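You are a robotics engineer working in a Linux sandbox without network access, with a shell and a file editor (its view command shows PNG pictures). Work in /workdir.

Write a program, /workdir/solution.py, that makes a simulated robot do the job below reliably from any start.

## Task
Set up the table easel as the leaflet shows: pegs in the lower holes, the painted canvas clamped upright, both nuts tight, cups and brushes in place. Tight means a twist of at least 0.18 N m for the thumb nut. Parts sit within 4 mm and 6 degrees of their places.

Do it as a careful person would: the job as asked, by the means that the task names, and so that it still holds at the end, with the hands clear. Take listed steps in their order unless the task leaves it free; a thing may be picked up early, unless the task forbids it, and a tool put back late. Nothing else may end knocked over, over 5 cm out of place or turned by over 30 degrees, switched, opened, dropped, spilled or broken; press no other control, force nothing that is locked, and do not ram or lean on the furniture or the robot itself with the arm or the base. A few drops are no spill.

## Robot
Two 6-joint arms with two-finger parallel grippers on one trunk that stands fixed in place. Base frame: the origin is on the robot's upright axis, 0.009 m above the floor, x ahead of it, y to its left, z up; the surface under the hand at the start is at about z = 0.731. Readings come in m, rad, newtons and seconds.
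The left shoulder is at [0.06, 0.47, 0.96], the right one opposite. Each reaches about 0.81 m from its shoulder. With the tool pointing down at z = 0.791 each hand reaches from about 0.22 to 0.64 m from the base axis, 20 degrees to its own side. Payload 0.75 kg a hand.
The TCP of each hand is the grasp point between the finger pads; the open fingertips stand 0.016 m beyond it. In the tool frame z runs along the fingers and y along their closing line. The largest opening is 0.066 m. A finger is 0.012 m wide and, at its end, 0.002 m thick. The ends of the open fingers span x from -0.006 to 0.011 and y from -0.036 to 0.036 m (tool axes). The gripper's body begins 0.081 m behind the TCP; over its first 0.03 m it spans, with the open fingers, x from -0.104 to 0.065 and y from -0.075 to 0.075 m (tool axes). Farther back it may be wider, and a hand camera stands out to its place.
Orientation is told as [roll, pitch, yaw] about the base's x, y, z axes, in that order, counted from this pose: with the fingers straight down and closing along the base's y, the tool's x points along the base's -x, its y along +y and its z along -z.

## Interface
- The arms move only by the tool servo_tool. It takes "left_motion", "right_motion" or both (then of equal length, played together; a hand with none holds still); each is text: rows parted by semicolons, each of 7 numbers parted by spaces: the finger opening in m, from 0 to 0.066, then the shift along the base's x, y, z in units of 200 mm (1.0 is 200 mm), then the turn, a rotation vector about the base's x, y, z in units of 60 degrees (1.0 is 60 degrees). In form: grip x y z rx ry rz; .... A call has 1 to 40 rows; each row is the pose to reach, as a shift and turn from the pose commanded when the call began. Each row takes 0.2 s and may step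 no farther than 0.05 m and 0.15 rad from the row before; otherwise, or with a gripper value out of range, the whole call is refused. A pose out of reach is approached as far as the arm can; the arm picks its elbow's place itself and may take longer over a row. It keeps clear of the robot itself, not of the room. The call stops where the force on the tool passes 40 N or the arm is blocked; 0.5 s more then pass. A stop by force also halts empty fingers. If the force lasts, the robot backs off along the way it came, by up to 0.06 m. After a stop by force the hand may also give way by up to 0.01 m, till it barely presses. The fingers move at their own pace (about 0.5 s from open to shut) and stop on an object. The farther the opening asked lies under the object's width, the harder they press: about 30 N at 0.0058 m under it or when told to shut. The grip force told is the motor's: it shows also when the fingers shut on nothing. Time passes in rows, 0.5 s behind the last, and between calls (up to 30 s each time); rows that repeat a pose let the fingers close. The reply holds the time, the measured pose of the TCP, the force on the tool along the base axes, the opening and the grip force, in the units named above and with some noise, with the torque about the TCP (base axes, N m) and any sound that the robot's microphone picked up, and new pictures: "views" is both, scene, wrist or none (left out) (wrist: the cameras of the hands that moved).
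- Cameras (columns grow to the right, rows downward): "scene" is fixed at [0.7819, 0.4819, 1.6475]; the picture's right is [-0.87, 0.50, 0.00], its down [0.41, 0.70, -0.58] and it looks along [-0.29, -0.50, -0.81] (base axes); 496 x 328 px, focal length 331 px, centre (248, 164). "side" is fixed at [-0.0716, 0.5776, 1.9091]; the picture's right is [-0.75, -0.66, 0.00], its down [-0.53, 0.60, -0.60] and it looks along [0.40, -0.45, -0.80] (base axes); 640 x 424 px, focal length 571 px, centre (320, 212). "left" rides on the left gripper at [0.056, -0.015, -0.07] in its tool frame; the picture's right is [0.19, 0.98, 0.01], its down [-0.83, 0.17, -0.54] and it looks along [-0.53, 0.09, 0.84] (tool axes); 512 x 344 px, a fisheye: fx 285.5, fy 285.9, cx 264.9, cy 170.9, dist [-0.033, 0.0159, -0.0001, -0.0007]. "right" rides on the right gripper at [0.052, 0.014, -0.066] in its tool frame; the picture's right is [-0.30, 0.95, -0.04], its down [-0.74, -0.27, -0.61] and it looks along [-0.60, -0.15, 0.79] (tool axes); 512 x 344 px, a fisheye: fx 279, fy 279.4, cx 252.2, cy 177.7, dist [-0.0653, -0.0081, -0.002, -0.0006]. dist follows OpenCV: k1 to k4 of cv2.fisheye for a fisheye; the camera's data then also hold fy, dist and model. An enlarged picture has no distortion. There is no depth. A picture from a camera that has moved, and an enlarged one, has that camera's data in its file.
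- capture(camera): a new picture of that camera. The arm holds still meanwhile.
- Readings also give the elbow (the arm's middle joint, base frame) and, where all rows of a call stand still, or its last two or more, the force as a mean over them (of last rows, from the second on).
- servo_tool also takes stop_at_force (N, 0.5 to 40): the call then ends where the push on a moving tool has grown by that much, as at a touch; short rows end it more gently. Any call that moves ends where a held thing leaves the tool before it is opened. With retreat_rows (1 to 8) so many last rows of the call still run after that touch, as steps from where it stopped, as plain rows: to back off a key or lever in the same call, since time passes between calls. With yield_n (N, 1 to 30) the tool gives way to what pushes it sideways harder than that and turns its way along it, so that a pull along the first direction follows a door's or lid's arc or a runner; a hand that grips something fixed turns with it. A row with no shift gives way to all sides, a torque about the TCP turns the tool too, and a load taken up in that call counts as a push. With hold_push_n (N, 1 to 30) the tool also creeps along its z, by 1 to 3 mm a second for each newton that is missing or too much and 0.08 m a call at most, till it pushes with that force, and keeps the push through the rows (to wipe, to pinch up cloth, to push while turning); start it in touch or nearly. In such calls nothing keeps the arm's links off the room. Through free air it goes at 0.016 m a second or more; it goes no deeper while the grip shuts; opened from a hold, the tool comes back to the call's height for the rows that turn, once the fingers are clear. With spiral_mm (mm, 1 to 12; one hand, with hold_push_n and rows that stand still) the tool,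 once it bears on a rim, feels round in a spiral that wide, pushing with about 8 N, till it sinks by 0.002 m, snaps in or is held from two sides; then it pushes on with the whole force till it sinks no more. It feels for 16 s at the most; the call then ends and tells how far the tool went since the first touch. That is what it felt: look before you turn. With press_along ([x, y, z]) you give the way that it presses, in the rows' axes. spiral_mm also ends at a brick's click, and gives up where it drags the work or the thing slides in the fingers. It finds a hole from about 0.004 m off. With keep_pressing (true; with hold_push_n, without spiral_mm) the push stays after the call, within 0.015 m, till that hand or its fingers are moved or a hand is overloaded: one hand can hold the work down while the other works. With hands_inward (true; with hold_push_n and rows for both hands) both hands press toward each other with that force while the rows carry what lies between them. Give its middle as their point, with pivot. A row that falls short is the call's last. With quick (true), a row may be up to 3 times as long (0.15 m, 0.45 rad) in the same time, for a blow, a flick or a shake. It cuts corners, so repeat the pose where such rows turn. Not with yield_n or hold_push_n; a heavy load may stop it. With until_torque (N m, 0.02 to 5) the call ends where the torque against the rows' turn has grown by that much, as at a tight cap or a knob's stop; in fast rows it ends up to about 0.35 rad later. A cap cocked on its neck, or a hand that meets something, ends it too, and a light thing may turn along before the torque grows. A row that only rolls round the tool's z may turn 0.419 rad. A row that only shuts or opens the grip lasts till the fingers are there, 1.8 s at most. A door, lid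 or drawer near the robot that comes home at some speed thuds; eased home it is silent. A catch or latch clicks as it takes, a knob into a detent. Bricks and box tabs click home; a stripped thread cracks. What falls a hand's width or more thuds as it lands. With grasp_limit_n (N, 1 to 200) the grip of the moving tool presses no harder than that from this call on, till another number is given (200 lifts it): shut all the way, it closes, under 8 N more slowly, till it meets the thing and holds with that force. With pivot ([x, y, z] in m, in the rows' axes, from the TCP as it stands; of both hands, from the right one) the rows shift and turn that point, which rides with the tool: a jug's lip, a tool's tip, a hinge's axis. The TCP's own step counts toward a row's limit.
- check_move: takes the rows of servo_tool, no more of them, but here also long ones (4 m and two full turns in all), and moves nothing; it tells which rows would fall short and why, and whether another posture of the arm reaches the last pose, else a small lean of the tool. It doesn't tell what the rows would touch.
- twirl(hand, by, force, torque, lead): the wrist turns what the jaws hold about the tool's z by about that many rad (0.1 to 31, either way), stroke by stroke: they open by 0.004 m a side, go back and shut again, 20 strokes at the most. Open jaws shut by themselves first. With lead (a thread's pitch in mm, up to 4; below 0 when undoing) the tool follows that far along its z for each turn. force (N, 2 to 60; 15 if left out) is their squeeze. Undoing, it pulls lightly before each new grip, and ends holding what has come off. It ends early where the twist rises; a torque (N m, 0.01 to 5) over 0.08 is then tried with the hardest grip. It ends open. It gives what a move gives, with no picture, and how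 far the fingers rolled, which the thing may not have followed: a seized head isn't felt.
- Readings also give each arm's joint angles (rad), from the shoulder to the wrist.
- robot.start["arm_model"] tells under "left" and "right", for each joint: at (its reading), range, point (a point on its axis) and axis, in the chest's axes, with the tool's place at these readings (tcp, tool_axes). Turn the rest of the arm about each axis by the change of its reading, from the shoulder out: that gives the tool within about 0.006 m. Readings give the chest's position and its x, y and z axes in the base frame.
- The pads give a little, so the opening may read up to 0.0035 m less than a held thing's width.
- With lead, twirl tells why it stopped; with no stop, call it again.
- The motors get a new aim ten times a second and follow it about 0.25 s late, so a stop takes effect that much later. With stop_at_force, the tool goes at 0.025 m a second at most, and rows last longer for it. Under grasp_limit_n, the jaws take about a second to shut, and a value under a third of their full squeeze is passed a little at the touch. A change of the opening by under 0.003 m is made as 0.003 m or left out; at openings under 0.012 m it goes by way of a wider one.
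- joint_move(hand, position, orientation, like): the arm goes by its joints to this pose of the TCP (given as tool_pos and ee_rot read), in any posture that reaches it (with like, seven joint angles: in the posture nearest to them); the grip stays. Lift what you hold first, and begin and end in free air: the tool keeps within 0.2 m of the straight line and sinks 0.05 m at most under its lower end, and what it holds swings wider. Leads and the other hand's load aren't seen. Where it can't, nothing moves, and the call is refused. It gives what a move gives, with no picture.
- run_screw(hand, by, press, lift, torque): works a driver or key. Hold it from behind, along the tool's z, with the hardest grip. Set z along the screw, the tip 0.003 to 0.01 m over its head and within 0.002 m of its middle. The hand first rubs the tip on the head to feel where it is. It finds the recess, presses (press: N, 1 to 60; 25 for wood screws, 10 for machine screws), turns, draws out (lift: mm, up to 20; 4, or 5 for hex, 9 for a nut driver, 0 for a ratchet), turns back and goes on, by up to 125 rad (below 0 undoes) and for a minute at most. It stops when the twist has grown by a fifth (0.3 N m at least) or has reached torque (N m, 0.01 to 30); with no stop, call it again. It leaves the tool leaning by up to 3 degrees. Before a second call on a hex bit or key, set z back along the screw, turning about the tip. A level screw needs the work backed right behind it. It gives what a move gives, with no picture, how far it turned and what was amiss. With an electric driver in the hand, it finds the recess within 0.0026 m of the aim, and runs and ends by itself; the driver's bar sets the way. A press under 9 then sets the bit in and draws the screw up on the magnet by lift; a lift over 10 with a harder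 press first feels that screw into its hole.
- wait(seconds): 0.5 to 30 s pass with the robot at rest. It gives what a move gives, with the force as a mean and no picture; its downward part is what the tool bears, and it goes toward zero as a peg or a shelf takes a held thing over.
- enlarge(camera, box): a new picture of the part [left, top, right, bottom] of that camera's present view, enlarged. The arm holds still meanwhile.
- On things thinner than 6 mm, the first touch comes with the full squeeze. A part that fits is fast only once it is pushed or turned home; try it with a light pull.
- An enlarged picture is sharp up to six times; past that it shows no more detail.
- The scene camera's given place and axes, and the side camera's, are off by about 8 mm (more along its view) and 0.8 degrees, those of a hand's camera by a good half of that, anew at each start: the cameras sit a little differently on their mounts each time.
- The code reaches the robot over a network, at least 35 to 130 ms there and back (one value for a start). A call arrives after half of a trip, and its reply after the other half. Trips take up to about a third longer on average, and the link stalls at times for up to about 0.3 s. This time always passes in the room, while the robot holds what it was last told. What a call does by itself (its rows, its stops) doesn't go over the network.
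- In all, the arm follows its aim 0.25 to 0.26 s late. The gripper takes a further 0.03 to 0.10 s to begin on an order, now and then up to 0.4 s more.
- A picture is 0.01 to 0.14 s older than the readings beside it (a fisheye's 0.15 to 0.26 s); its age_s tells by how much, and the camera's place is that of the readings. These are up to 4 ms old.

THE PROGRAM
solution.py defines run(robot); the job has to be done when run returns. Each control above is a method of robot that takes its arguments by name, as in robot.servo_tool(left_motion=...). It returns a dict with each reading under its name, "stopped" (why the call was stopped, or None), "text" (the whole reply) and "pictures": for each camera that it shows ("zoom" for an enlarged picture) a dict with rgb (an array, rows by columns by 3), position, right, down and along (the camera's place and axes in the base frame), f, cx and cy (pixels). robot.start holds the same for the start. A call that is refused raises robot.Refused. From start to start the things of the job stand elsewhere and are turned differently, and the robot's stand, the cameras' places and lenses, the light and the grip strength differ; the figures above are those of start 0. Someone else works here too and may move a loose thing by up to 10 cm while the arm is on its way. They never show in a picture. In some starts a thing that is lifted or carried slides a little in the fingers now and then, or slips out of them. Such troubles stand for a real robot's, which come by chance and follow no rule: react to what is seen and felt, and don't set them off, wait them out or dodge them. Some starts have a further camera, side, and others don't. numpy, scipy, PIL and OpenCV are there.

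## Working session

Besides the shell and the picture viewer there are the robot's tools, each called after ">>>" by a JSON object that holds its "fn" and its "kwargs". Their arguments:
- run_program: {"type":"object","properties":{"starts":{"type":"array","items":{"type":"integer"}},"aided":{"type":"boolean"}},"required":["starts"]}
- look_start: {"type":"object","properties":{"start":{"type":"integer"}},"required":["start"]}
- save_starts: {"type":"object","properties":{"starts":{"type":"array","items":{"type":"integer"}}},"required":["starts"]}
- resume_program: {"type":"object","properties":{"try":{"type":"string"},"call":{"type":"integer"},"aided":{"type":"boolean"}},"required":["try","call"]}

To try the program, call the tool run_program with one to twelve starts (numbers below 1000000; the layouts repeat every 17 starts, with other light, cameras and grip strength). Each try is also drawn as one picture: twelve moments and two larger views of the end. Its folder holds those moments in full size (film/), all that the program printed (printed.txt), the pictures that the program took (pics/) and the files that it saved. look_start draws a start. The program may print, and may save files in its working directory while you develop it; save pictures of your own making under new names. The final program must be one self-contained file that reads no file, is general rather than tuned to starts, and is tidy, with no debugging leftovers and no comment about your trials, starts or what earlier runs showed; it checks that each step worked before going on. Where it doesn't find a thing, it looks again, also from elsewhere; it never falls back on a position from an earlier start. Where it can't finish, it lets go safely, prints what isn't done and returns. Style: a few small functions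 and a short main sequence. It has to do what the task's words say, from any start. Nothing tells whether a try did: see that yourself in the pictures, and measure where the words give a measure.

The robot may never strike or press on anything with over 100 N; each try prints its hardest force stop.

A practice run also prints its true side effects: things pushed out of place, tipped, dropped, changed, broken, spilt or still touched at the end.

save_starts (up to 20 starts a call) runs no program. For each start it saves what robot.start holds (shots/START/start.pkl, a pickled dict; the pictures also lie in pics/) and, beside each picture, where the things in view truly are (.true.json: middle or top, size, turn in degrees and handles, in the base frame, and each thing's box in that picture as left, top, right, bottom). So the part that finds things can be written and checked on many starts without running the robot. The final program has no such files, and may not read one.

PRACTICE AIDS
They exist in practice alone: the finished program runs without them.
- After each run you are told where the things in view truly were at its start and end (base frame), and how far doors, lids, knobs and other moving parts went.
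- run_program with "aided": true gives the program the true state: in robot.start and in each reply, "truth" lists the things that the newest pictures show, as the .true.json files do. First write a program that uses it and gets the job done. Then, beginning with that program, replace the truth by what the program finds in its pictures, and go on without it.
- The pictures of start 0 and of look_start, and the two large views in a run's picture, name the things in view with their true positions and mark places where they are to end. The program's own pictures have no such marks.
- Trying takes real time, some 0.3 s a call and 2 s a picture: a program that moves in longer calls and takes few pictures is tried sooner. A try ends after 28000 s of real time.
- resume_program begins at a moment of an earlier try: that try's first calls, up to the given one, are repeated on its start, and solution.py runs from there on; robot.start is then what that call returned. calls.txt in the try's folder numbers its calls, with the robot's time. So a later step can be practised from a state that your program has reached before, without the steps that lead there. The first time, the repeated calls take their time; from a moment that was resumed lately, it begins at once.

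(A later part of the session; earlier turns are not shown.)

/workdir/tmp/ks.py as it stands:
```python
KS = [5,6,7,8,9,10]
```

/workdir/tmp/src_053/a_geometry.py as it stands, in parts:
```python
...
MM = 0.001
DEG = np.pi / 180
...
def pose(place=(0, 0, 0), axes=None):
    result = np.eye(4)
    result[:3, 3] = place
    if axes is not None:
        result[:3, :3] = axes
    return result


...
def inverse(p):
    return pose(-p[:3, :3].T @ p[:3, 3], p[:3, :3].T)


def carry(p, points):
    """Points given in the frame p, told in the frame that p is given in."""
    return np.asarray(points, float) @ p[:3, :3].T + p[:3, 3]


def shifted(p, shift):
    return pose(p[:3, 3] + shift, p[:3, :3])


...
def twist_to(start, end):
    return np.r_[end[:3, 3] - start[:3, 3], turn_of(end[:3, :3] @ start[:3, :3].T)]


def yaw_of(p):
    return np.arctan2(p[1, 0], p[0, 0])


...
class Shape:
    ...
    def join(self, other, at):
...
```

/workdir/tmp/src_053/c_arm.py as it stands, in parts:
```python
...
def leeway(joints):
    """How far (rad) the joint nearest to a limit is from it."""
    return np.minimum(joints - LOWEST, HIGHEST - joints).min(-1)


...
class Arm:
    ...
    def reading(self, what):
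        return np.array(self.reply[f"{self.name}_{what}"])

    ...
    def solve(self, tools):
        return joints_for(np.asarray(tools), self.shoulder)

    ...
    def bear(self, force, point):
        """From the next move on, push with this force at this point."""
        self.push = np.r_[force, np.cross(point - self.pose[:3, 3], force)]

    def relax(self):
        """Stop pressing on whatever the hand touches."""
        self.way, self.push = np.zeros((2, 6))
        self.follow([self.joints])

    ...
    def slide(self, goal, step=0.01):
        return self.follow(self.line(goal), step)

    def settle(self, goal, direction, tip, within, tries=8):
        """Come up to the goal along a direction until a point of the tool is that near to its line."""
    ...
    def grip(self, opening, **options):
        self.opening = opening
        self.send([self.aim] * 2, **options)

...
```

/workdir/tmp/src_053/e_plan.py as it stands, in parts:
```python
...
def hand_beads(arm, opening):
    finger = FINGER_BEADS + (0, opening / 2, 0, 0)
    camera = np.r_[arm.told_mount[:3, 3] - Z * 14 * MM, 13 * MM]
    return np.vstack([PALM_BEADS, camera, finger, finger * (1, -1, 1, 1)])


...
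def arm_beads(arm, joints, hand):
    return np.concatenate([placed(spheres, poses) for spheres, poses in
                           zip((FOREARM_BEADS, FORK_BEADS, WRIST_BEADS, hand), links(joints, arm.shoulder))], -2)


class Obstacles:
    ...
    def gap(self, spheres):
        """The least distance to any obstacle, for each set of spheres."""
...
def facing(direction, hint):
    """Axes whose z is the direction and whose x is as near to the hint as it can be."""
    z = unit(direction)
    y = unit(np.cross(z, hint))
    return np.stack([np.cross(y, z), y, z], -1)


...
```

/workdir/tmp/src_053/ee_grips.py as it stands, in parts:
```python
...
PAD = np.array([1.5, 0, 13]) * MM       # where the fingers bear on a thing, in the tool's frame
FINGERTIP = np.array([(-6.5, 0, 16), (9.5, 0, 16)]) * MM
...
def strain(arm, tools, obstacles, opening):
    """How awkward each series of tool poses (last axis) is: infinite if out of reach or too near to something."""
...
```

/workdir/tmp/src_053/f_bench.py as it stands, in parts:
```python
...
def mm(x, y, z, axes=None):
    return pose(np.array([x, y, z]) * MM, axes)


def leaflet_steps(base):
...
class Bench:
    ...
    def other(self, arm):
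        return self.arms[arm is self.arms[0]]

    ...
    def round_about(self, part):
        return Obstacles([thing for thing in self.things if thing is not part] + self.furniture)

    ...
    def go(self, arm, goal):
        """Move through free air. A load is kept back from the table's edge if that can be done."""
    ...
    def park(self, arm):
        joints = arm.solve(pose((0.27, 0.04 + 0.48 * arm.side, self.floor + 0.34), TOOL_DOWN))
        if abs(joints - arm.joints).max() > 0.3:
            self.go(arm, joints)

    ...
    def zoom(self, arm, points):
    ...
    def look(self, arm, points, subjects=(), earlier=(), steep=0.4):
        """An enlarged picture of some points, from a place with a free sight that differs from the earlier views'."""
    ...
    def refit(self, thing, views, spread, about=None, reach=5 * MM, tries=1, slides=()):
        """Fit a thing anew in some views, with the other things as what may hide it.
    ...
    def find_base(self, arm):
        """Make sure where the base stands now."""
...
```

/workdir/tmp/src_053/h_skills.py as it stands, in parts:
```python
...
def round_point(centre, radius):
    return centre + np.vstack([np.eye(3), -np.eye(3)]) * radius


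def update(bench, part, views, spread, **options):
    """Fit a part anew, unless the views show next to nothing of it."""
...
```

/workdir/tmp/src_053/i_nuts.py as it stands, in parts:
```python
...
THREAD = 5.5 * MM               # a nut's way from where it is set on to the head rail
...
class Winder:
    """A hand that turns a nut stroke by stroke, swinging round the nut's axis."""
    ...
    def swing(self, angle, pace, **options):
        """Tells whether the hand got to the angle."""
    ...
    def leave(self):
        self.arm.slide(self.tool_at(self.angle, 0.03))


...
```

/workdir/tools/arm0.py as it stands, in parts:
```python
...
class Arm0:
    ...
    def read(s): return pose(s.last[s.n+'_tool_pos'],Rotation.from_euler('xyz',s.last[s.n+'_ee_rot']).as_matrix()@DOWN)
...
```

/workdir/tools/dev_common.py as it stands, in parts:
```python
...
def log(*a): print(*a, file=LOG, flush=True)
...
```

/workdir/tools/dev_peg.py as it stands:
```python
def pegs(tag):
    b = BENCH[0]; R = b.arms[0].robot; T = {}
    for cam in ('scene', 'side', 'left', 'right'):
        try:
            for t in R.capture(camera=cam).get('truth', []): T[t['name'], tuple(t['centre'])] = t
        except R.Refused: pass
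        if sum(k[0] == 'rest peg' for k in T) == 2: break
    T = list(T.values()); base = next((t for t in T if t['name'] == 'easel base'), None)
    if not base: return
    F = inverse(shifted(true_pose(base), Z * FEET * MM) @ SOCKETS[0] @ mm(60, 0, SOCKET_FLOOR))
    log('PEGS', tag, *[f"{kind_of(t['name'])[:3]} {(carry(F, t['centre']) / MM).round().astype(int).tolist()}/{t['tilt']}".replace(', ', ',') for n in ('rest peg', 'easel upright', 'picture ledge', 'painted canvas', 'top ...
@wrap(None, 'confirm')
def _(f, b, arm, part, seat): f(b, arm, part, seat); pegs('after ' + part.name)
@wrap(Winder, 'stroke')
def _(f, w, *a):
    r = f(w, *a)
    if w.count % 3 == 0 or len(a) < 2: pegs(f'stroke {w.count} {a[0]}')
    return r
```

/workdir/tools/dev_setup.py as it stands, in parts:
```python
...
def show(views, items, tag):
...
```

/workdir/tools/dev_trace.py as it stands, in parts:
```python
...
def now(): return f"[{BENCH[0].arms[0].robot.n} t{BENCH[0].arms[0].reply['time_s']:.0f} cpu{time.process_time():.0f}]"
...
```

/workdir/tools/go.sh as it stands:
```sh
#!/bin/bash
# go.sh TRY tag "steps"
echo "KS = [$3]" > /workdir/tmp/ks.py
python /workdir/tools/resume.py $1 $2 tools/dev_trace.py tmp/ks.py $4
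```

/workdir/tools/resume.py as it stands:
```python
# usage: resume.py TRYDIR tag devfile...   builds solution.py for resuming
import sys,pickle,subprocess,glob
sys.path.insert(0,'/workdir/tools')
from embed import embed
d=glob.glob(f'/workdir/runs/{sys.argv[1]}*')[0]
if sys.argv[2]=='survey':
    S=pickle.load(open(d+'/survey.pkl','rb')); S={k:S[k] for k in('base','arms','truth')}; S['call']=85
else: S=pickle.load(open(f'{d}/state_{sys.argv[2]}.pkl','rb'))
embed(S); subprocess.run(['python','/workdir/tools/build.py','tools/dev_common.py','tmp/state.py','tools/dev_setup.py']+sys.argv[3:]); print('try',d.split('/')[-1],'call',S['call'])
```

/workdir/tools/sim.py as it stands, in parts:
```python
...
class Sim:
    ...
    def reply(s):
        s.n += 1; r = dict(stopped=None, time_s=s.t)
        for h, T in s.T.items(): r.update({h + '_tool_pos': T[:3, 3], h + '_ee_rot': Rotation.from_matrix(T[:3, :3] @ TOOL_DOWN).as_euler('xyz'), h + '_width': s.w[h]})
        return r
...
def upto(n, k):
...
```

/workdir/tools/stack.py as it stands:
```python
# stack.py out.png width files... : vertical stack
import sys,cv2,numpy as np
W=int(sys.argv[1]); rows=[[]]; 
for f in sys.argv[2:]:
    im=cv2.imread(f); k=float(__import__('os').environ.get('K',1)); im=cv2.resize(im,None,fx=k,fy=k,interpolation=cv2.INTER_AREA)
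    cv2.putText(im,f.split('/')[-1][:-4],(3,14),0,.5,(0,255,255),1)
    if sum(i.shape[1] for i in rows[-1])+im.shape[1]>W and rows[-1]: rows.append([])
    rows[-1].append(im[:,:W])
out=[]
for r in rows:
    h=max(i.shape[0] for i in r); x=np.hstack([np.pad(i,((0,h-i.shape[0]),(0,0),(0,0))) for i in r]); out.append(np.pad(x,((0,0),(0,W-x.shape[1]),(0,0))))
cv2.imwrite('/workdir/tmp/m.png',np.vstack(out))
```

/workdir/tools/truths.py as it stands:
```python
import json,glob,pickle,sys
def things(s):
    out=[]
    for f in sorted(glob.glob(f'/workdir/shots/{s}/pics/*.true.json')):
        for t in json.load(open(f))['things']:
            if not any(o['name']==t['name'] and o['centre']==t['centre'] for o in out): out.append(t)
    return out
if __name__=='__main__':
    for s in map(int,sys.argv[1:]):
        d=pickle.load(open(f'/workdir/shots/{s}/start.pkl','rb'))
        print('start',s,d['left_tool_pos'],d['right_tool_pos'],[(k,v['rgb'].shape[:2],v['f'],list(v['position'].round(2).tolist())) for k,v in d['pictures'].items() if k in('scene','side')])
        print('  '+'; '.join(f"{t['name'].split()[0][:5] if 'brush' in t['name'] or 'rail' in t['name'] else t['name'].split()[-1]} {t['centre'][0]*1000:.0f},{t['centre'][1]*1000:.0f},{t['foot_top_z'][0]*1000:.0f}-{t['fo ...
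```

```bash
cd /workdir; cp -r src tmp/src_053; cat > src/hh_prod.py <<'EOF'


# ---------------------------------------------------------------- pushing fitted parts back into place

def prods(bench, part, spot, way, count=4000):
    """The arm, and its tool's poses before and after, for pushing along a way till shut fingertips reach a spot."""
    tools = np.tile(np.eye(4), (count, 1, 1))
    tools[:, :3, :3] = axes = facing(way + bench.chance.normal(size=(count, 3)), bench.chance.normal(size=(count, 3)))
    ends = FINGERTIP @ np.swapaxes(axes, 1, 2)
    lead = np.clip(np.diff(ends @ way) / (8 * MM), -0.35, 0.35)       # the end of the fingertips' edge that comes first
    tools[:, :3, 3] = spot - ends[:, 0] * (0.5 - lead) - ends[:, 1] * (0.5 + lead)
    series = np.stack([pose(-way * back) @ tools for back in (0.022, 0.011, 0)], 1)
    costs = [strain(arm, series, bench.round_about(part), 0) for arm in bench.arms] + np.arccos(axes[:, :, 2] @ way) ** 2
    side, best = np.unravel_index(costs.argmin(), costs.shape)
    return bench.arms[side], series[best], costs.min()
EOF
cat > tmp/p1.py <<'EOF'
exec(open('/workdir/tools/sim.py').read())
for n in range(17):
    b,part,seat=upto(n,11); S=leaflet_steps(b.base); out=[]
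    pegs=[t for t in b.things if t.name=='peg']; can=next(t for t in b.things if t.name=='canvas')
    for t,spot,way in [(p,carry(p.pose,(0,0,.034)),-p.pose[:3,2]) for p in pegs]+[(can,carry(can.pose,(s*.0748,0,.04)),-s*can.pose[:3,0]) for s in (1,-1)]:
        a,T,c=prods(b,t,spot,way); g=b.round_about(t).gap(arm_beads(a,a.solve(T),hand_beads(a,0))).min()
        out.append(f"{a.name[0]} c{c:.1f} {(way@T[0,:3,:3]).round(1)} lee{leeway(a.solve(T)).min():.2f} gap{g/MM:.1f}")
    print(n,' | '.join(out),flush=True)
EOF
python tmp/p1.py
```

```text
0 r c1.6 [0.1 0.1 1. ] lee0.31 gap1.1 | r c1.9 [0.3 0.2 0.9] lee0.17 gap1.1 | r c0.4 [-0.2  0.2  1. ] lee0.44 gap7.7 | l c0.3 [-0.1 -0.1  1. ] lee0.47 gap7.4
1 r c2.0 [0.1 0.2 1. ] lee0.13 gap1.1 | r c2.7 [-0.5  0.1  0.9] lee0.15 gap0.4 | r c0.3 [-0.1  0.1  1. ] lee0.59 gap7.0 | l c0.5 [-0.1 -0.3  1. ] lee0.31 gap7.8
2 l cinf [-0.3  0.5  0.8] lee-0.11 gap-46.0 | l cinf [ 0.6 -0.8  0.1] lee-0.52 gap-22.4 | r c0.4 [ 0.1 -0.1  1. ] lee0.43 gap7.4 | l c0.3 [0.1 0.1 1. ] lee0.58 gap7.0
3 l c4.1 [-0.2  0.6  0.7] lee0.06 gap0.2 | l cinf [ 0.6 -0.8  0.1] lee-0.52 gap-14.6 | r c0.3 [ 0.1 -0.1  1. ] lee0.58 gap7.2 | l c0.3 [ 0.  -0.1  1. ] lee0.45 gap7.6
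4 l cinf [-0.3  0.5  0.8] lee0.07 gap-46.0 | r c3.5 [ 0.6 -0.   0.8] lee0.25 gap-0.2 | r c0.4 [-0.1  0.   1. ] lee0.40 gap7.3 | l c0.3 [0.1 0.1 1. ] lee0.65 gap7.2
5 l cinf [-0.3  0.5  0.8] lee-0.03 gap-46.0 | l cinf [ 0.6 -0.8  0. ] lee-0.58 gap-33.8 | r c0.3 [-0.1  0.1  1. ] lee0.63 gap6.9 | l c0.3 [-0.2 -0.1  1. ] lee0.53 gap7.4
6 l cinf [-0.5 -0.4  0.8] lee-0.50 gap-7.0 | l cinf [0.3 0.5 0.8] lee-0.88 gap-21.9 | l c0.4 [ 0.2 -0.1  1. ] lee0.31 gap7.9 | r c0.3 [-0.1 -0.1  1. ] lee0.57 gap7.2
7 l cinf [-0.3  0.5  0.8] lee-0.29 gap-46.0 | l cinf [ 0.6 -0.8  0.1] lee-0.54 gap-20.6 | r c0.3 [ 0.1 -0.1  1. ] lee0.56 gap7.4 | l c0.3 [0.1 0.1 1. ] lee0.59 gap7.0
8 r c3.9 [0.2 0.2 0.9] lee0.18 gap-0.4 | r c2.8 [-0.  0.  1.] lee0.38 gap-0.1 | r c0.4 [-0.2  0.2  1. ] lee0.47 gap7.5 | l c0.4 [-0.2  0.   1. ] lee0.43 gap7.2
9 l cinf [-0.3  0.5  0.8] lee-0.03 gap-46.0 | l cinf [ 0.6 -0.7  0.3] lee-0.55 gap-7.0 | r c0.4 [-0.1  0.1  1. ] lee0.39 gap7.5 | l c0.3 [0.1 0.1 1. ] lee0.59 gap7.4
10 l cinf [-0.3  0.5  0.8] lee-0.02 gap-46.0 | r c4.7 [-0.2 -0.6  0.7] lee0.02 gap0.3 | r c0.3 [-0.  -0.1  1. ] lee0.44 gap7.5 | l c0.3 [0.1 0.1 1. ] lee0.53 gap7.0
11 l cinf [-0.3  0.5  0.8] lee-0.09 gap-46.0 | l cinf [ 0.6 -0.8  0.1] lee-0.57 gap-23.8 | r c0.3 [-0.1  0.2  1. ] lee0.61 gap7.2 | l c0.3 [0.1 0.1 1. ] lee0.53 gap7.0
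12 l cinf [-0.4 -0.5  0.8] lee-0.56 gap-29.3 | l cinf [0.4 0.7 0.6] lee-0.74 gap-40.0 | l c0.3 [ 0.2 -0.1  1. ] lee0.56 gap7.1 | r c0.4 [0.2 0.  1. ] lee0.43 gap7.7
13 l cinf [-0.3  0.5  0.8] lee-0.10 gap-46.0 | l cinf [ 0.6 -0.8  0.1] lee-0.49 gap-17.7 | r c0.3 [-0.  -0.1  1. ] lee0.41 gap7.5 | l c0.3 [ 0.1 -0.   1. ] lee0.53 gap6.9
14 l cinf [-0.4 -0.5  0.8] lee-0.46 gap-10.7 | l cinf [0.4 0.6 0.7] lee-0.82 gap-2.2 | l c0.3 [ 0.2 -0.   1. ] lee0.47 gap7.3 | r c0.3 [ 0.2 -0.1  1. ] lee0.58 gap7.0
15 r c3.8 [0.2 0.3 0.9] lee0.38 gap-0.4 | r c2.9 [0.4 0.1 0.9] lee0.22 gap-0.1 | r c0.3 [-0.1  0.1  1. ] lee0.45 gap7.7 | l c0.3 [0.1 0.1 1. ] lee0.57 gap7.4
16 l cinf [-0.3  0.5  0.8] lee-0.06 gap-46.0 | r c3.5 [0.2 0.3 0.9] lee0.41 gap-0.2 | r c0.3 [-0.2  0.1  1. ] lee0.56 gap7.5 | l c0.3 [ 0.1 -0.   1. ] lee0.49 gap7.2
```

```bash
cd /workdir; mv src/hh_prod.py tmp/hh_prod.py; cat > tools/dev_exp1.py <<'EOF'
def measure(b, arm, tag):
    out = []
    for peg in [t for t in b.things if t.name == 'peg']:
        v = [b.zoom(arm, round_point(carry(peg.seat.pose, (0, 0, .025)), .03))]
        f = b.refit(peg, v, [.001, .001, .003, .05, .02, 1e-4], tries=6, slides=[mm(0, 0, 4), mm(0, 0, 8)]); peg.pose = f.pose
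        show(v, [(peg.shape, f.pose)], 'peg')
        out.append(f'{(carry(inverse(peg.seat.pose) @ f.pose, (0, 0, .025)) / MM - (0, 0, 25)).round(1)} {f.support:.2f}')
    log('SEEN', tag, *out); pegs(tag)
def xstroke(w, force, pace=6, down=0, opening=.033, back=False, turn=True):
    a, z = (w.span, 0) if back else (0, w.span)
    if turn: w.swing(a, 7)
    w.arm.grip(0, grasp_limit_n=force); wd = w.arm.reading('width')
    w.arm.bear(-w.home[:3, 2] * down, w.home[:3, 3])
    if turn: w.swing(z, pace, until_torque=.2)
    w.arm.grip(opening); w.arm.push = np.zeros(6)
    log('  x', force, wd, now())
def tighten(b, nut, seat):
    w = Winder(b, nut, seat.pose @ pose(-Z * THREAD)); o = b.other(w.arm)
    P = np.vstack([round_point(carry(t.seat.pose, (0, 0, .03)), .003) for t in b.things if t.name == 'peg'])
    b.look(o, P[:6] if o.side * P[0, 1] > o.side * P[6, 1] else P[6:], [t for t in b.things if t.name == 'peg'], steep=0.2)
    measure(b, o, 'start')
    for k in range(2):
        for _ in range(4): xstroke(w, 4, down=3)
        measure(b, o, 'A light down')
    for k in range(2):
        for _ in range(3): xstroke(w, 4)
        measure(b, o, 'B light')
    w.swing(w.span / 2, 7)
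    for k in range(2):
        for _ in range(2): xstroke(w, 200, turn=False, opening=.038)
        measure(b, o, 'C grip only')
    w.arm.grip(0, grasp_limit_n=200)
    for k in range(2):
        w.swing(0, 6); w.swing(w.span, 6)
        measure(b, o, 'D swing only')
    w.arm.grip(.038); w.leave()
EOF
cat tools/dev_peg.py tools/dev_exp1.py > tmp/exp.py; tools/go.sh 054_start54 n10 "10" tmp/exp.py
```

```text
2410 lines
try 054_start54 call 1044
```

>>> {"fn": "resume_program", "kwargs": {"try": "054_start54", "call": 1044, "aided": true}}

```text
start 54: the program ran to its end; ended at 1980 s after 133 calls; force stops 0; side effects: none; picture: runs/055_start54/film.png
truly, at the start (base frame, m): easel base middle [0.416, -0.03, 0.783], turned -93.0 degrees; easel upright middle [0.598, 0.081, 0.869], turned 85.0 degrees; rest peg middle [0.305, -0.033, 0.768], turned 102.0 degrees; easel upright middle [0.587, -0.059, 0.869], turned 85.0 degrees; rest peg middle [0.286, -0.228, 0.768], turned 96.0 degrees; cross rail middle [0.341, 0.265, 0.758], turned 66.0 degrees; picture ledge middle [0.445, 0.237, 0.762], turned 100.0 degrees; top clamp middle [0.533, 0.221, 0.761], turned 83.0 degrees; head rail middle [0.617, 0.339, 0.757], turned 154.0 degrees; painted canvas middle [0.578, -0.294, 0.801], turned 85.0 degrees; dipper cup middle [0.351, -0.268, 0.77], turned -24.0 degrees; dipper cup middle [0.42, -0.451, 0.764], turned -45.0 degrees; blue stencil brush middle [0.478, -0.286, 0.812], turned -66.0 degrees; green stencil brush middle [0.483, -0.221, 0.807], turned -146.0 degrees; yellow stencil brush middle [0.451, -0.36, 0.802], turned 47.0 degrees; thumb nut middle [0.414, -0.275, 0.759], turned -113.0 degrees
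truly, at the end (base frame, m): easel base middle [0.415, -0.03, 0.783], turned -93.0 degrees; easel upright middle [0.435, 0.029, 0.892], turned 87.0 degrees; rest peg middle [0.404, 0.03, 0.83], turned 112.0 degrees; easel upright middle [0.429, -0.091, 0.892], turned 87.0 degrees; rest peg middle [0.398, -0.089, 0.83], turned 75.0 degrees; cross rail middle [0.418, -0.031, 0.818], turned -93.0 degrees; picture ledge middle [0.413, -0.031, 0.848], turned -93.0 degrees; top clamp middle [0.437, -0.032, 0.952], turned -93.0 degrees; head rail middle [0.451, -0.033, 0.991], turned 87.0 degrees; painted canvas middle [0.419, -0.034, 0.901], turned -93.0 degrees; dipper cup middle [0.351, -0.268, 0.77], turned -24.0 degrees; dipper cup middle [0.42, -0.451, 0.764], turned -45.0 degrees; blue stencil brush middle [0.478, -0.285, 0.812], turned -66.0 degrees; green stencil brush middle [0.483, -0.221, 0.807], turned -146.0 degrees; yellow stencil brush middle [0.451, -0.36, 0.802], turned 47.0 degrees; thumb nut middle [0.45, -0.091, 1.006], turned 12.0 degrees
fitted 11 [1177 t1980 cpu9] MB 226
```

```bash
cd /workdir; grep -av "measure peg" runs/055_start54/log.txt | cut -c1-200; ls runs/055_start54/*.jpg | head -30; K=0.6 python tools/stack.py 1420 runs/055_start54/v00[1-9]*.jpg runs/055_start54/v010*
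```

```text
    0 __init__ nut moved [ 1.4 -0.1 -0.8  0.9  0.4  6.8] sup 0.89 78 0.96
SEEN start [ 1.1 -2.3  3.8] 0.79 [-0.3 -2.3  5.4] 0.81
PEGS start peg [-59,-12,59]/85 peg [60,-13,59]/86 upr [-60,0,119]/10 upr [60,1,119]/10 led [1,-10,75]/11 can [3,-13,129]/11 cla [0,-5,183]/11 [1062 t1760 cpu4]
    stroke 1 right 105 (105, 6) 0.2  105 [ 1.7 -0.6 -1.8] T 0.1 F [ 4. -4.  0.] 0.0267 [1065 t1768 cpu4]
  x 4 0.0267 [1066 t1770 cpu4]
  x 4 0.026 [1070 t1782 cpu4]
  x 4 0.027 [1074 t1793 cpu4]
  x 4 0.0267 [1078 t1804 cpu4]
SEEN A light down [ 1.4 -3.4  5.6] 0.80 [-0.4 -4.5  8.5] 0.84
PEGS A light down peg [-59,-14,57]/88 peg [60,-16,57]/91 upr [-60,1,119]/11 upr [60,2,119]/11 led [0,-9,75]/11 can [3,-12,128]/11 cla [0,-4,182]/11 [1083 t1806 cpu4]
  x 4 0.0267 [1087 t1818 cpu4]
  x 4 0.0267 [1091 t1830 cpu4]
    stroke 7 right 105 (105, 6) 0.2  105 [ 0.9 -0.  -5.7] T 0.05 F [ 1. -3.  0.] 0.0264 [1094 t1840 cpu4]
  x 4 0.0267 [1095 t1841 cpu4]
  x 4 0.0267 [1099 t1853 cpu4]
SEEN A light down [-2.3 -4.2  4. ] 0.54 [ 1.2 -9.3  5. ] 0.53
PEGS A light down peg [-59,-18,55]/101 peg [61,-18,54]/106 upr [-60,1,119]/11 upr [60,2,119]/11 led [1,-10,72]/11 can [4,-13,126]/11 cla [0,-4,179]/11 [1104 t1855 cpu5]
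  x 4 0.0267 [1108 t1867 cpu5]
  x 4 0.0267 [1112 t1878 cpu5]
  x 4 0.0267 [1116 t1890 cpu5]
SEEN B light [-2.4 -4.9  4.3] 0.47 [ 1.2 -9.5  5.3] 0.48
PEGS B light peg [-59,-18,53]/107 peg [61,-18,53]/107 upr [-60,1,119]/11 upr [60,2,119]/11 led [1,-10,72]/11 can [4,-13,126]/11 cla [0,-4,179]/11 [1121 t1892 cpu6]
  x 4 0.0264 [1125 t1904 cpu6]
    stroke 13 right 105 (105, 6) 0.2  105 [ 0.6 -0.9 -1.2] T 0.04 F [ 3. -3. -1.] 0.026 [1128 t1914 cpu6]
  x 4 0.0267 [1129 t1915 cpu6]
  x 4 0.0267 [1133 t1926 cpu6]
SEEN B light [-2.6 -6.   3.9] 0.50 [ 0.6 -9.5  5.5] 0.45
PEGS B light peg [-59,-18,53]/107 peg [60,-18,53]/107 upr [-60,1,119]/10 upr [60,2,119]/10 led [1,-10,72]/10 can [4,-13,126]/11 cla [0,-4,179]/11 [1138 t1929 cpu6]
  x 200 0.0254 [1141 t1934 cpu6]
  x 200 0.0254 [1143 t1936 cpu6]
SEEN C grip only [-1.3 -8.6  8.2] 0.58 [ 1.1 -9.2  5.7] 0.45
PEGS C grip only peg [-59,-18,53]/107 peg [61,-18,53]/107 upr [-60,1,119]/11 upr [60,2,119]/11 led [1,-10,72]/11 can [4,-13,126]/11 cla [0,-4,179]/11 [1148 t1939 cpu7]
  x 200 0.0254 [1150 t1941 cpu7]
  x 200 0.0254 [1152 t1944 cpu7]
SEEN C grip only [-1.3 -8.6  8.3] 0.56 [ 0.3 -9.   6.1] 0.50
PEGS C grip only peg [-59,-18,53]/107 peg [61,-18,53]/107 upr [-60,1,119]/11 upr [60,2,119]/11 led [1,-10,72]/11 can [4,-13,126]/11 cla [0,-4,179]/11 [1157 t1946 cpu8]
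SEEN D swing only [-1.3 -8.6  8.2] 0.57 [ 1.4 -9.2  5.5] 0.51
PEGS D swing only peg [-59,-18,53]/107 peg [60,-18,53]/107 upr [-60,1,119]/11 upr [60,2,119]/10 led [1,-10,72]/11 can [4,-13,126]/11 cla [0,-4,179]/11 [1165 t1956 cpu8]
SEEN D swing only [-1.3 -8.6  8.4] 0.56 [ 1.  -9.1  5.4] 0.51
PEGS D swing only peg [-59,-18,53]/107 peg [60,-18,53]/107 upr [-60,1,119]/11 upr [60,2,119]/11 led [1,-10,72]/11 can [4,-13,126]/11 cla [1,-4,179]/11 [1172 t1968 cpu9]
STATE end call 1174 time 1971.3
runs/055_start54/v001_peg.jpg
runs/055_start54/v002_peg.jpg
runs/055_start54/v003_peg.jpg
runs/055_start54/v004_peg.jpg
runs/055_start54/v005_measure_peg.jpg
runs/055_start54/v006_peg.jpg
runs/055_start54/v007_measure_peg.jpg
runs/055_start54/v008_peg.jpg
runs/055_start54/v009_measure_peg.jpg
runs/055_start54/v010_peg.jpg
runs/055_start54/v011_measure_peg.jpg
runs/055_start54/v012_peg.jpg
runs/055_start54/v013_measure_peg.jpg
runs/055_start54/v014_peg.jpg
runs/055_start54/v015_measure_peg.jpg
runs/055_start54/v016_peg.jpg
runs/055_start54/v017_measure_peg.jpg
runs/055_start54/v018_peg.jpg
runs/055_start54/v019_measure_peg.jpg
runs/055_start54/v020_peg.jpg
runs/055_start54/v021_measure_peg.jpg
runs/055_start54/v022_peg.jpg
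runs/055_start54/v023_measure_peg.jpg
runs/055_start54/v024_peg.jpg
runs/055_start54/v025_measure_peg.jpg
runs/055_start54/v026_peg.jpg
runs/055_start54/v027_measure_peg.jpg
runs/055_start54/v028_peg.jpg
runs/055_start54/v029_measure_peg.jpg
runs/055_start54/v030_peg.jpg
```

View /workdir/tmp/m.png

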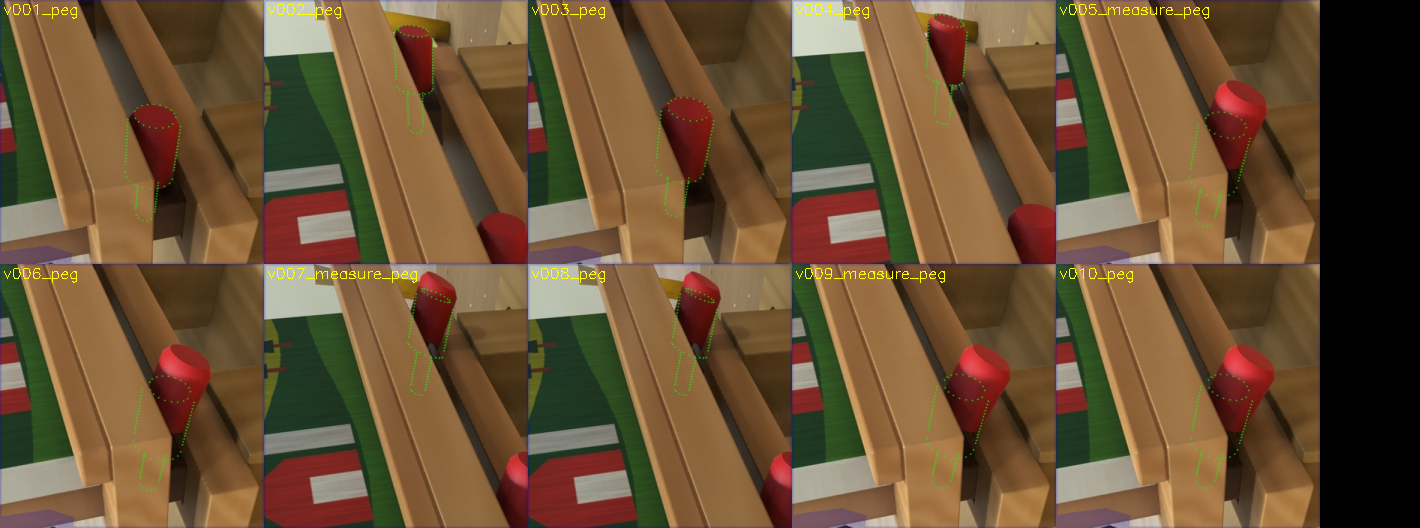

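```bash
cd /workdir; python - <<'EOF'
s=open('tools/dev_exp1.py').read()
head=s[:s.index("    for k in range(2):\n        for _ in range(4)")]
open('tools/dev_exp0.py','w').write(head.replace("round(1)} {f","round(2)} {f"))
open('tools/dev_exp2.py','w').write('''    R = w.arm.robot
    def wait(t): w.arm.reply.update(R.wait(seconds=t))
    wait(20); measure(b, o, 'idle 20')
    w.arm.grip(0, grasp_limit_n=200); measure(b, o, 'gripped')
    wait(10); measure(b, o, 'held 10')
    wait(10); measure(b, o, 'held 20')
    w.swing(w.span, 6); measure(b, o, 'half swing')
    w.swing(0, 6); measure(b, o, 'swing')
    w.arm.grip(.038); measure(b, o, 'opened')
    wait(10); measure(b, o, 'idle 10')
    for _ in range(2): xstroke(w, 200, turn=False, opening=.038)
    measure(b, o, '2 grips')
    w.swing(w.span, 6); w.swing(0, 6); measure(b, o, 'free swings')
    w.leave()
''')
EOF
cat tools/dev_peg.py tools/dev_exp0.py tools/dev_exp2.py > tmp/exp.py; tools/go.sh 054_start54 n10 "10" tmp/exp.py
```

```text
2409 lines
try 054_start54 call 1044
```

>>> {"fn": "resume_program", "kwargs": {"try": "054_start54", "call": 1044, "aided": true}}

```text
start 54: the program ran to its end; ended at 1871 s after 86 calls; force stops 0; side effects: none; picture: runs/056_start54/film.png
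truly, at the start (base frame, m): easel base middle [0.416, -0.03, 0.783], turned -93.0 degrees; easel upright middle [0.598, 0.081, 0.869], turned 85.0 degrees; rest peg middle [0.305, -0.033, 0.768], turned 102.0 degrees; easel upright middle [0.587, -0.059, 0.869], turned 85.0 degrees; rest peg middle [0.286, -0.228, 0.768], turned 96.0 degrees; cross rail middle [0.341, 0.265, 0.758], turned 66.0 degrees; picture ledge middle [0.445, 0.237, 0.762], turned 100.0 degrees; top clamp middle [0.533, 0.221, 0.761], turned 83.0 degrees; head rail middle [0.617, 0.339, 0.757], turned 154.0 degrees; painted canvas middle [0.578, -0.294, 0.801], turned 85.0 degrees; dipper cup middle [0.351, -0.268, 0.77], turned -24.0 degrees; dipper cup middle [0.42, -0.451, 0.764], turned -45.0 degrees; blue stencil brush middle [0.478, -0.286, 0.812], turned -66.0 degrees; green stencil brush middle [0.483, -0.221, 0.807], turned -146.0 degrees; yellow stencil brush middle [0.451, -0.36, 0.802], turned 47.0 degrees; thumb nut middle [0.414, -0.275, 0.759], turned -113.0 degrees
truly, at the end (base frame, m): easel base middle [0.416, -0.03, 0.783], turned -93.0 degrees; easel upright middle [0.435, 0.029, 0.892], turned 87.0 degrees; rest peg middle [0.408, 0.03, 0.834], turned 88.0 degrees; easel upright middle [0.429, -0.091, 0.892], turned 87.0 degrees; rest peg middle [0.399, -0.089, 0.832], turned 77.0 degrees; cross rail middle [0.418, -0.031, 0.818], turned -93.0 degrees; picture ledge middle [0.413, -0.03, 0.849], turned -93.0 degrees; top clamp middle [0.437, -0.031, 0.954], turned -93.0 degrees; head rail middle [0.451, -0.033, 0.991], turned 87.0 degrees; painted canvas middle [0.419, -0.034, 0.902], turned -93.0 degrees; dipper cup middle [0.351, -0.268, 0.77], turned -24.0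 degrees; dipper cup middle [0.42, -0.451, 0.764], turned -45.0 degrees; blue stencil brush middle [0.478, -0.285, 0.812], turned -66.0 degrees; green stencil brush middle [0.483, -0.221, 0.807], turned -146.0 degrees; yellow stencil brush middle [0.451, -0.36, 0.802], turned 47.0 degrees; thumb nut middle [0.451, -0.091, 1.01], turned -2.0 degrees
fitted 11 [1130 t1871 cpu6] MB 228
```

```bash
cd /workdir; grep -a "SEEN\|PEGS" runs/056_start54/log.txt | sed 's/^PEGS.* \[\([0-9]* t[0-9]*\) cpu.*/\1/' | paste - - | cut -c1-200
```

```text
SEEN start [ 1.15 -2.03  3.62] 0.80 [-0.31 -2.06  5.18] 0.81	1062 t1760
SEEN idle 20 [ 1.36 -2.05  3.43] 0.80 [-0.26 -1.97  5.12] 0.82	1068 t1783
SEEN gripped [ 1.46 -2.13  3.37] 0.80 [-0.15 -2.05  5.34] 0.82	1074 t1786
SEEN held 10 [ 1.59 -2.5   4.13] 0.80 [-0.16 -2.56  6.35] 0.82	1080 t1800
SEEN held 20 [ 1.69 -2.92  5.07] 0.81 [-0.14 -3.39  7.6 ] 0.80	1086 t1812
SEEN half swing [ 1.78 -3.06  5.64] 0.81 [-0.16 -3.7   8.22] 0.85	1092 t1817
SEEN swing [ 1.64 -3.6   6.39] 0.82 [-0.27 -6.1   9.61] 0.86	1098 t1824
SEEN opened [ 1.49 -3.75  6.67] 0.81 [-0.42 -6.79  9.68] 0.84	1104 t1828
SEEN idle 10 [ 1.36 -3.76  6.78] 0.83 [-0.45 -6.82  9.84] 0.84	1110 t1841
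SEEN 2 grips [ 1.24 -4.03  7.18] 0.84 [-0.55 -7.62 10.06] 0.82	1119 t1849
SEEN free swings [ 1.12 -3.97  7.37] 0.84 [-0.56 -7.6  10.24] 0.81	1126 t1860
```

```bash
cd /workdir; cat > tmp/p2.py <<'EOF'
exec(open('/workdir/tools/sim.py').read())
def prods(bench, part, spot, way, count=60000):
    tools = np.tile(np.eye(4), (count, 1, 1))
    tools[:, :3, :3] = axes = facing(way + bench.chance.normal(size=(count, 3))*.8, bench.chance.normal(size=(count, 3)))
    ends = FINGERTIP @ np.swapaxes(axes, 1, 2)
    lead = np.clip(np.diff(ends @ way) / (4 * MM), -0.5, 0.5)
    tools[:, :3, 3] = spot - ends[:, 0] * (0.5 - lead) - ends[:, 1] * (0.5 + lead)
    series = np.stack([pose(-way * back) @ tools for back in (0.018, 0)], 1)
    costs = [strain(arm, series, bench.round_about(part), 0) for arm in bench.arms] + np.arccos(axes[:, :, 2] @ way) ** 2
    side, best = np.unravel_index(costs.argmin(), costs.shape)
    return bench.arms[side], series[best], costs.min(), np.isfinite(costs).sum()
for n in range(17):
    b,part,seat=upto(n,11); S=leaflet_steps(b.base); out=[]
    pegs=[t for t in b.things if t.name=='peg']
    for t,spot,way in [(p,carry(p.pose,(0,-.004,.034)),-p.pose[:3,2]) for p in pegs]:
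        a,T,c,k=prods(b,t,spot,way); g=b.round_about(t).gap(arm_beads(a,a.solve(T),hand_beads(a,0))).min()
        L=t.pose[:3,:3].T@T[0,:3,:3]
        out.append(f"{a.name[0]} c{c:.1f} n{k} z{L[:,2].round(1)} x{L[:,0].round(1)} lee{leeway(a.solve(T)).min():.2f} gap{g/MM:.1f}")
    print(n,b.base.pose[:2,3],round(yaw_of(b.base.pose)/DEG),' | '.join(out),flush=True)
EOF
python tmp/p2.py
```

```text
0 [ 0.47 -0.03] -83 r c0.4 n8425 z[-0.1 -0.1 -1. ] x[ 0.   1.  -0.1] lee0.44 gap5.1 | l c0.5 n9528 z[ 0.1 -0.1 -1. ] x[-0.1  1.  -0.1] lee0.27 gap5.2
1 [ 0.47 -0.11] -100 r c0.5 n11207 z[-0.1 -0.1 -1. ] x[-0.   1.  -0.1] lee0.30 gap5.0 | r c0.4 n7709 z[-0.  -0.1 -1. ] x[ 0.   1.  -0.1] lee0.47 gap5.2
2 [0.41 0.07] -87 r c0.7 n1439 z[-0.4 -0.1 -0.9] x[ 0.2  1.  -0.2] lee0.40 gap2.9 | l c1.0 n1029 z[-0.4 -0.2 -0.9] x[ 0.2  0.9 -0.4] lee0.32 gap2.6
3 [ 0.42 -0.03] -93 l c0.6 n2936 z[ 0.4 -0.2 -0.9] x[-0.3  0.9 -0.3] lee0.48 gap3.5 | r c0.7 n2299 z[-0.5 -0.1 -0.9] x[ 0.3  0.9 -0.3] lee0.49 gap3.9
4 [0.42 0.07] -83 l c0.8 n2312 z[-0.4 -0.2 -0.9] x[ 0.2  0.9 -0.3] lee0.32 gap3.4 | r c0.5 n4260 z[-0.2 -0.2 -1. ] x[ 0.1  1.  -0.2] lee0.42 gap4.3
5 [ 0.37 -0.06] -95 l c2.1 n44 z[ 0.7 -0.1 -0.7] x[ 0.4 -0.8  0.4] lee0.15 gap0.6 | l c4.2 n6 z[ 0.7 -0.1 -0.7] x[ 0.4 -0.7  0.6] lee0.32 gap-0.0
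6 [ 0.46 -0.05] 78 l cinf n0 z[-0.1  0.5 -0.9] x[-1.   0.1  0.1] lee-0.51 gap5.5 | l cinf n0 z[-0.1  0.3 -1. ] x[-0.1  0.9  0.3] lee-0.38 gap-18.9
7 [ 0.37 -0.01] -87 r c2.2 n44 z[-0.9  0.1 -0.4] x[-0.3 -0.9  0.3] lee0.15 gap3.5 | l c4.7 n4 z[ 1.   0.1 -0.3] x[-0.2 -0.5 -0.8] lee0.17 gap0.1
8 [ 0.42 -0.16] -72 r c0.5 n1680 z[-0.2 -0.2 -1. ] x[ 0.   1.  -0.2] lee0.48 gap3.6 | r c0.4 n4913 z[ 0.1 -0.2 -1. ] x[-0.   1.  -0.2] lee0.42 gap4.7
9 [0.4  0.02] -77 r c0.9 n333 z[-0.5 -0.1 -0.8] x[ 0.3  0.9 -0.4] lee0.34 gap3.3 | r c0.5 n1395 z[-0.2 -0.2 -1. ] x[ 0.1  1.  -0.2] lee0.46 gap4.1
10 [ 0.42 -0.01] -88 l c0.7 n1934 z[ 0.5 -0.1 -0.9] x[-0.2  0.9 -0.3] lee0.48 gap3.9 | r c0.6 n2655 z[-0.3 -0.2 -0.9] x[ 0.1  1.  -0.2] lee0.51 gap3.9
11 [ 0.39 -0.06] -87 r c1.2 n68 z[-0.6 -0.2 -0.8] x[ 0.2  0.9 -0.3] lee0.39 gap1.2 | r c1.0 n203 z[-0.5 -0.2 -0.8] x[ 0.2  0.9 -0.3] lee0.25 gap3.1
12 [ 0.39 -0.04] 107 l c1.7 n350 z[-0.7 -0.1 -0.7] x[ 0.3  0.8 -0.5] lee0.11 gap2.4 | l cinf n0 z[ 0.2  0.3 -0.9] x[-0.5  0.8  0.2] lee-0.40 gap-14.0
13 [0.42 0.06] -87 r c0.6 n3160 z[-0.4 -0.1 -0.9] x[ 0.3  0.9 -0.2] lee0.43 gap4.2 | l c0.7 n2582 z[ 0.5 -0.1 -0.9] x[-0.3  0.9 -0.3] lee0.49 gap3.2
14 [ 0.42 -0.11] 97 l cinf n0 z[-0.1  0.5 -0.9] x[-1.  -0.1  0.1] lee-0.44 gap-5.5 | l cinf n0 z[ 0.1  0.3 -1. ] x[-0.4  0.9  0.2] lee-0.38 gap-0.7
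15 [ 0.43 -0.03] -77 r c0.5 n2716 z[-0.2 -0.2 -1. ] x[ 0.1  1.  -0.2] lee0.40 gap4.0 | r c0.4 n5161 z[-0.  -0.1 -1. ] x[-0.   1.  -0.1] lee0.50 gap5.0
16 [ 0.41 -0.04] -84 r c0.6 n1530 z[-0.4 -0.1 -0.9] x[ 0.4  0.9 -0.3] lee0.43 gap3.9 | r c0.5 n3226 z[-0.2 -0.2 -1. ] x[ 0.1  1.  -0.2] lee0.59 gap4.0
```

```bash
cd /workdir; python - <<'EOF'
s=open('tools/dev_exp0.py').read()
head=s[:s.index("def tighten")]
p=open('tmp/p2.py').read(); p=p[p.index('def prods'):p.index('for n in')].replace('60000','12000')
open('tools/dev_exp0.py','w').write(head+p+'''
def watch(b, o):
    P = np.vstack([round_point(carry(t.seat.pose, (0, 0, .03)), .003) for t in b.things if t.name == 'peg'])
    b.look(o, P[:6] if o.side * P[0, 1] > o.side * P[6, 1] else P[6:], [t for t in b.things if t.name == 'peg'], steep=0.2)
def wait(b, t): b.arms[0].reply.update(b.arms[0].robot.wait(seconds=t))
def touch(b, part, spot, way, park=True):
    a, T, c, k = prods(b, part, spot, way); log('prod', a.name, c, T[0, :3, :3].T @ way)
    if park: b.park(b.other(a))
    a.grip(0); b.go(a, a.solve(T[0])); a.settle(T[0], way, PAD, 1 * MM, tries=3); a.slide(T[1], .003)
    log(' at', (twist_to(T[1], a.pose)[:3] / MM).round(1), a.reading('wrist_force')); return a, T
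def push_pegs(b):
    for p in [t for t in b.things if t.name == 'peg']:
        a, T = touch(b, p, carry(p.seat.pose, (0, -.004, .031)), -p.seat.pose[:3, 2]); pegs('pushing'); a.slide(T[0]); a.opening = .04; p.pose = p.seat.pose; pegs('pushed')
''')
open('tools/dev_exp2.py','w').write('''
def tighten(b, nut, seat):
    push_pegs(b); o, r = b.arms; b.park(r); b.find_base(o); watch(b, o); measure(b, o, 'start')
    L = next(t for t in b.things if t.name == 'ledge'); spot = carry(L.pose, (.081, -.02, .0208)); way = -L.pose[:3, 2]
    def press(F, times):
        a, T = touch(b, L, spot, way, False)
        for f in F:
            a.bear(way * f, spot); a.slide(shifted(T[1], way * .001), .003); log(' at', (twist_to(T[1], a.pose)[:3] / MM).round(1), a.reading('wrist_force'))
            for t in times: wait(b, t); measure(b, o, f'lip {f} {t}')
        a.relax(); a.slide(T[0])
    press([3], [1, 20, 30, 30, 30])
    w = Winder(b, nut, seat.pose @ pose(-Z * THREAD)); watch(b, o); measure(b, o, 'again')
    w.arm.grip(0, grasp_limit_n=200)
    for t in (10, 10, 20): wait(b, t); measure(b, o, f'held {t}')
    w.arm.grip(.038); w.leave()
    press([3, 10], [1, 10, 10])
''')
EOF
cat tools/dev_peg.py tools/dev_exp0.py tools/dev_exp2.py > tmp/exp.py; tools/go.sh 054_start54 n10 "10" tmp/exp.py
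```

```text
2429 lines
try 054_start54 call 1044
```

>>> {"fn": "resume_program", "kwargs": {"try": "054_start54", "call": 1044, "aided": true}}

```text
start 54: the program ran to its end; ended at 2131 s after 169 calls; force stops 0; side effects: none; picture: runs/057_start54/film.png
truly, at the start (base frame, m): easel base middle [0.416, -0.03, 0.783], turned -93.0 degrees; easel upright middle [0.598, 0.081, 0.869], turned 85.0 degrees; rest peg middle [0.305, -0.033, 0.768], turned 102.0 degrees; easel upright middle [0.587, -0.059, 0.869], turned 85.0 degrees; rest peg middle [0.286, -0.228, 0.768], turned 96.0 degrees; cross rail middle [0.341, 0.265, 0.758], turned 66.0 degrees; picture ledge middle [0.445, 0.237, 0.762], turned 100.0 degrees; top clamp middle [0.533, 0.221, 0.761], turned 83.0 degrees; head rail middle [0.617, 0.339, 0.757], turned 154.0 degrees; painted canvas middle [0.578, -0.294, 0.801], turned 85.0 degrees; dipper cup middle [0.351, -0.268, 0.77], turned -24.0 degrees; dipper cup middle [0.42, -0.451, 0.764], turned -45.0 degrees; blue stencil brush middle [0.478, -0.286, 0.812], turned -66.0 degrees; green stencil brush middle [0.483, -0.221, 0.807], turned -146.0 degrees; yellow stencil brush middle [0.451, -0.36, 0.802], turned 47.0 degrees; thumb nut middle [0.414, -0.275, 0.759], turned -113.0 degrees
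truly, at the end (base frame, m): easel base middle [0.415, -0.03, 0.783], turned -93.0 degrees; easel upright middle [0.435, 0.029, 0.892], turned 87.0 degrees; rest peg middle [0.404, 0.03, 0.831], turned 107.0 degrees; easel upright middle [0.429, -0.091, 0.892], turned 87.0 degrees; rest peg middle [0.398, -0.089, 0.832], turned 65.0 degrees; cross rail middle [0.418, -0.031, 0.818], turned -93.0 degrees; picture ledge middle [0.413, -0.031, 0.848], turned -93.0 degrees; top clamp middle [0.437, -0.031, 0.953], turned -93.0 degrees; head rail middle [0.451, -0.033, 0.991], turned 87.0 degrees; painted canvas middle [0.419, -0.034, 0.902], turned -93.0 degrees; dipper cup middle [0.351, -0.268, 0.77], turned -24.0 degrees; dipper cup middle [0.42, -0.451, 0.764], turned -45.0 degrees; blue stencil brush middle [0.478, -0.285, 0.812], turned -66.0 degrees; green stencil brush middle [0.483, -0.221, 0.807], turned -146.0 degrees; yellow stencil brush middle [0.451, -0.36, 0.802], turned 47.0 degrees; thumb nut middle [0.45, -0.092, 1.01], turned -54.0 degrees
fitted 11 [1213 t2131 cpu27] MB 336
```

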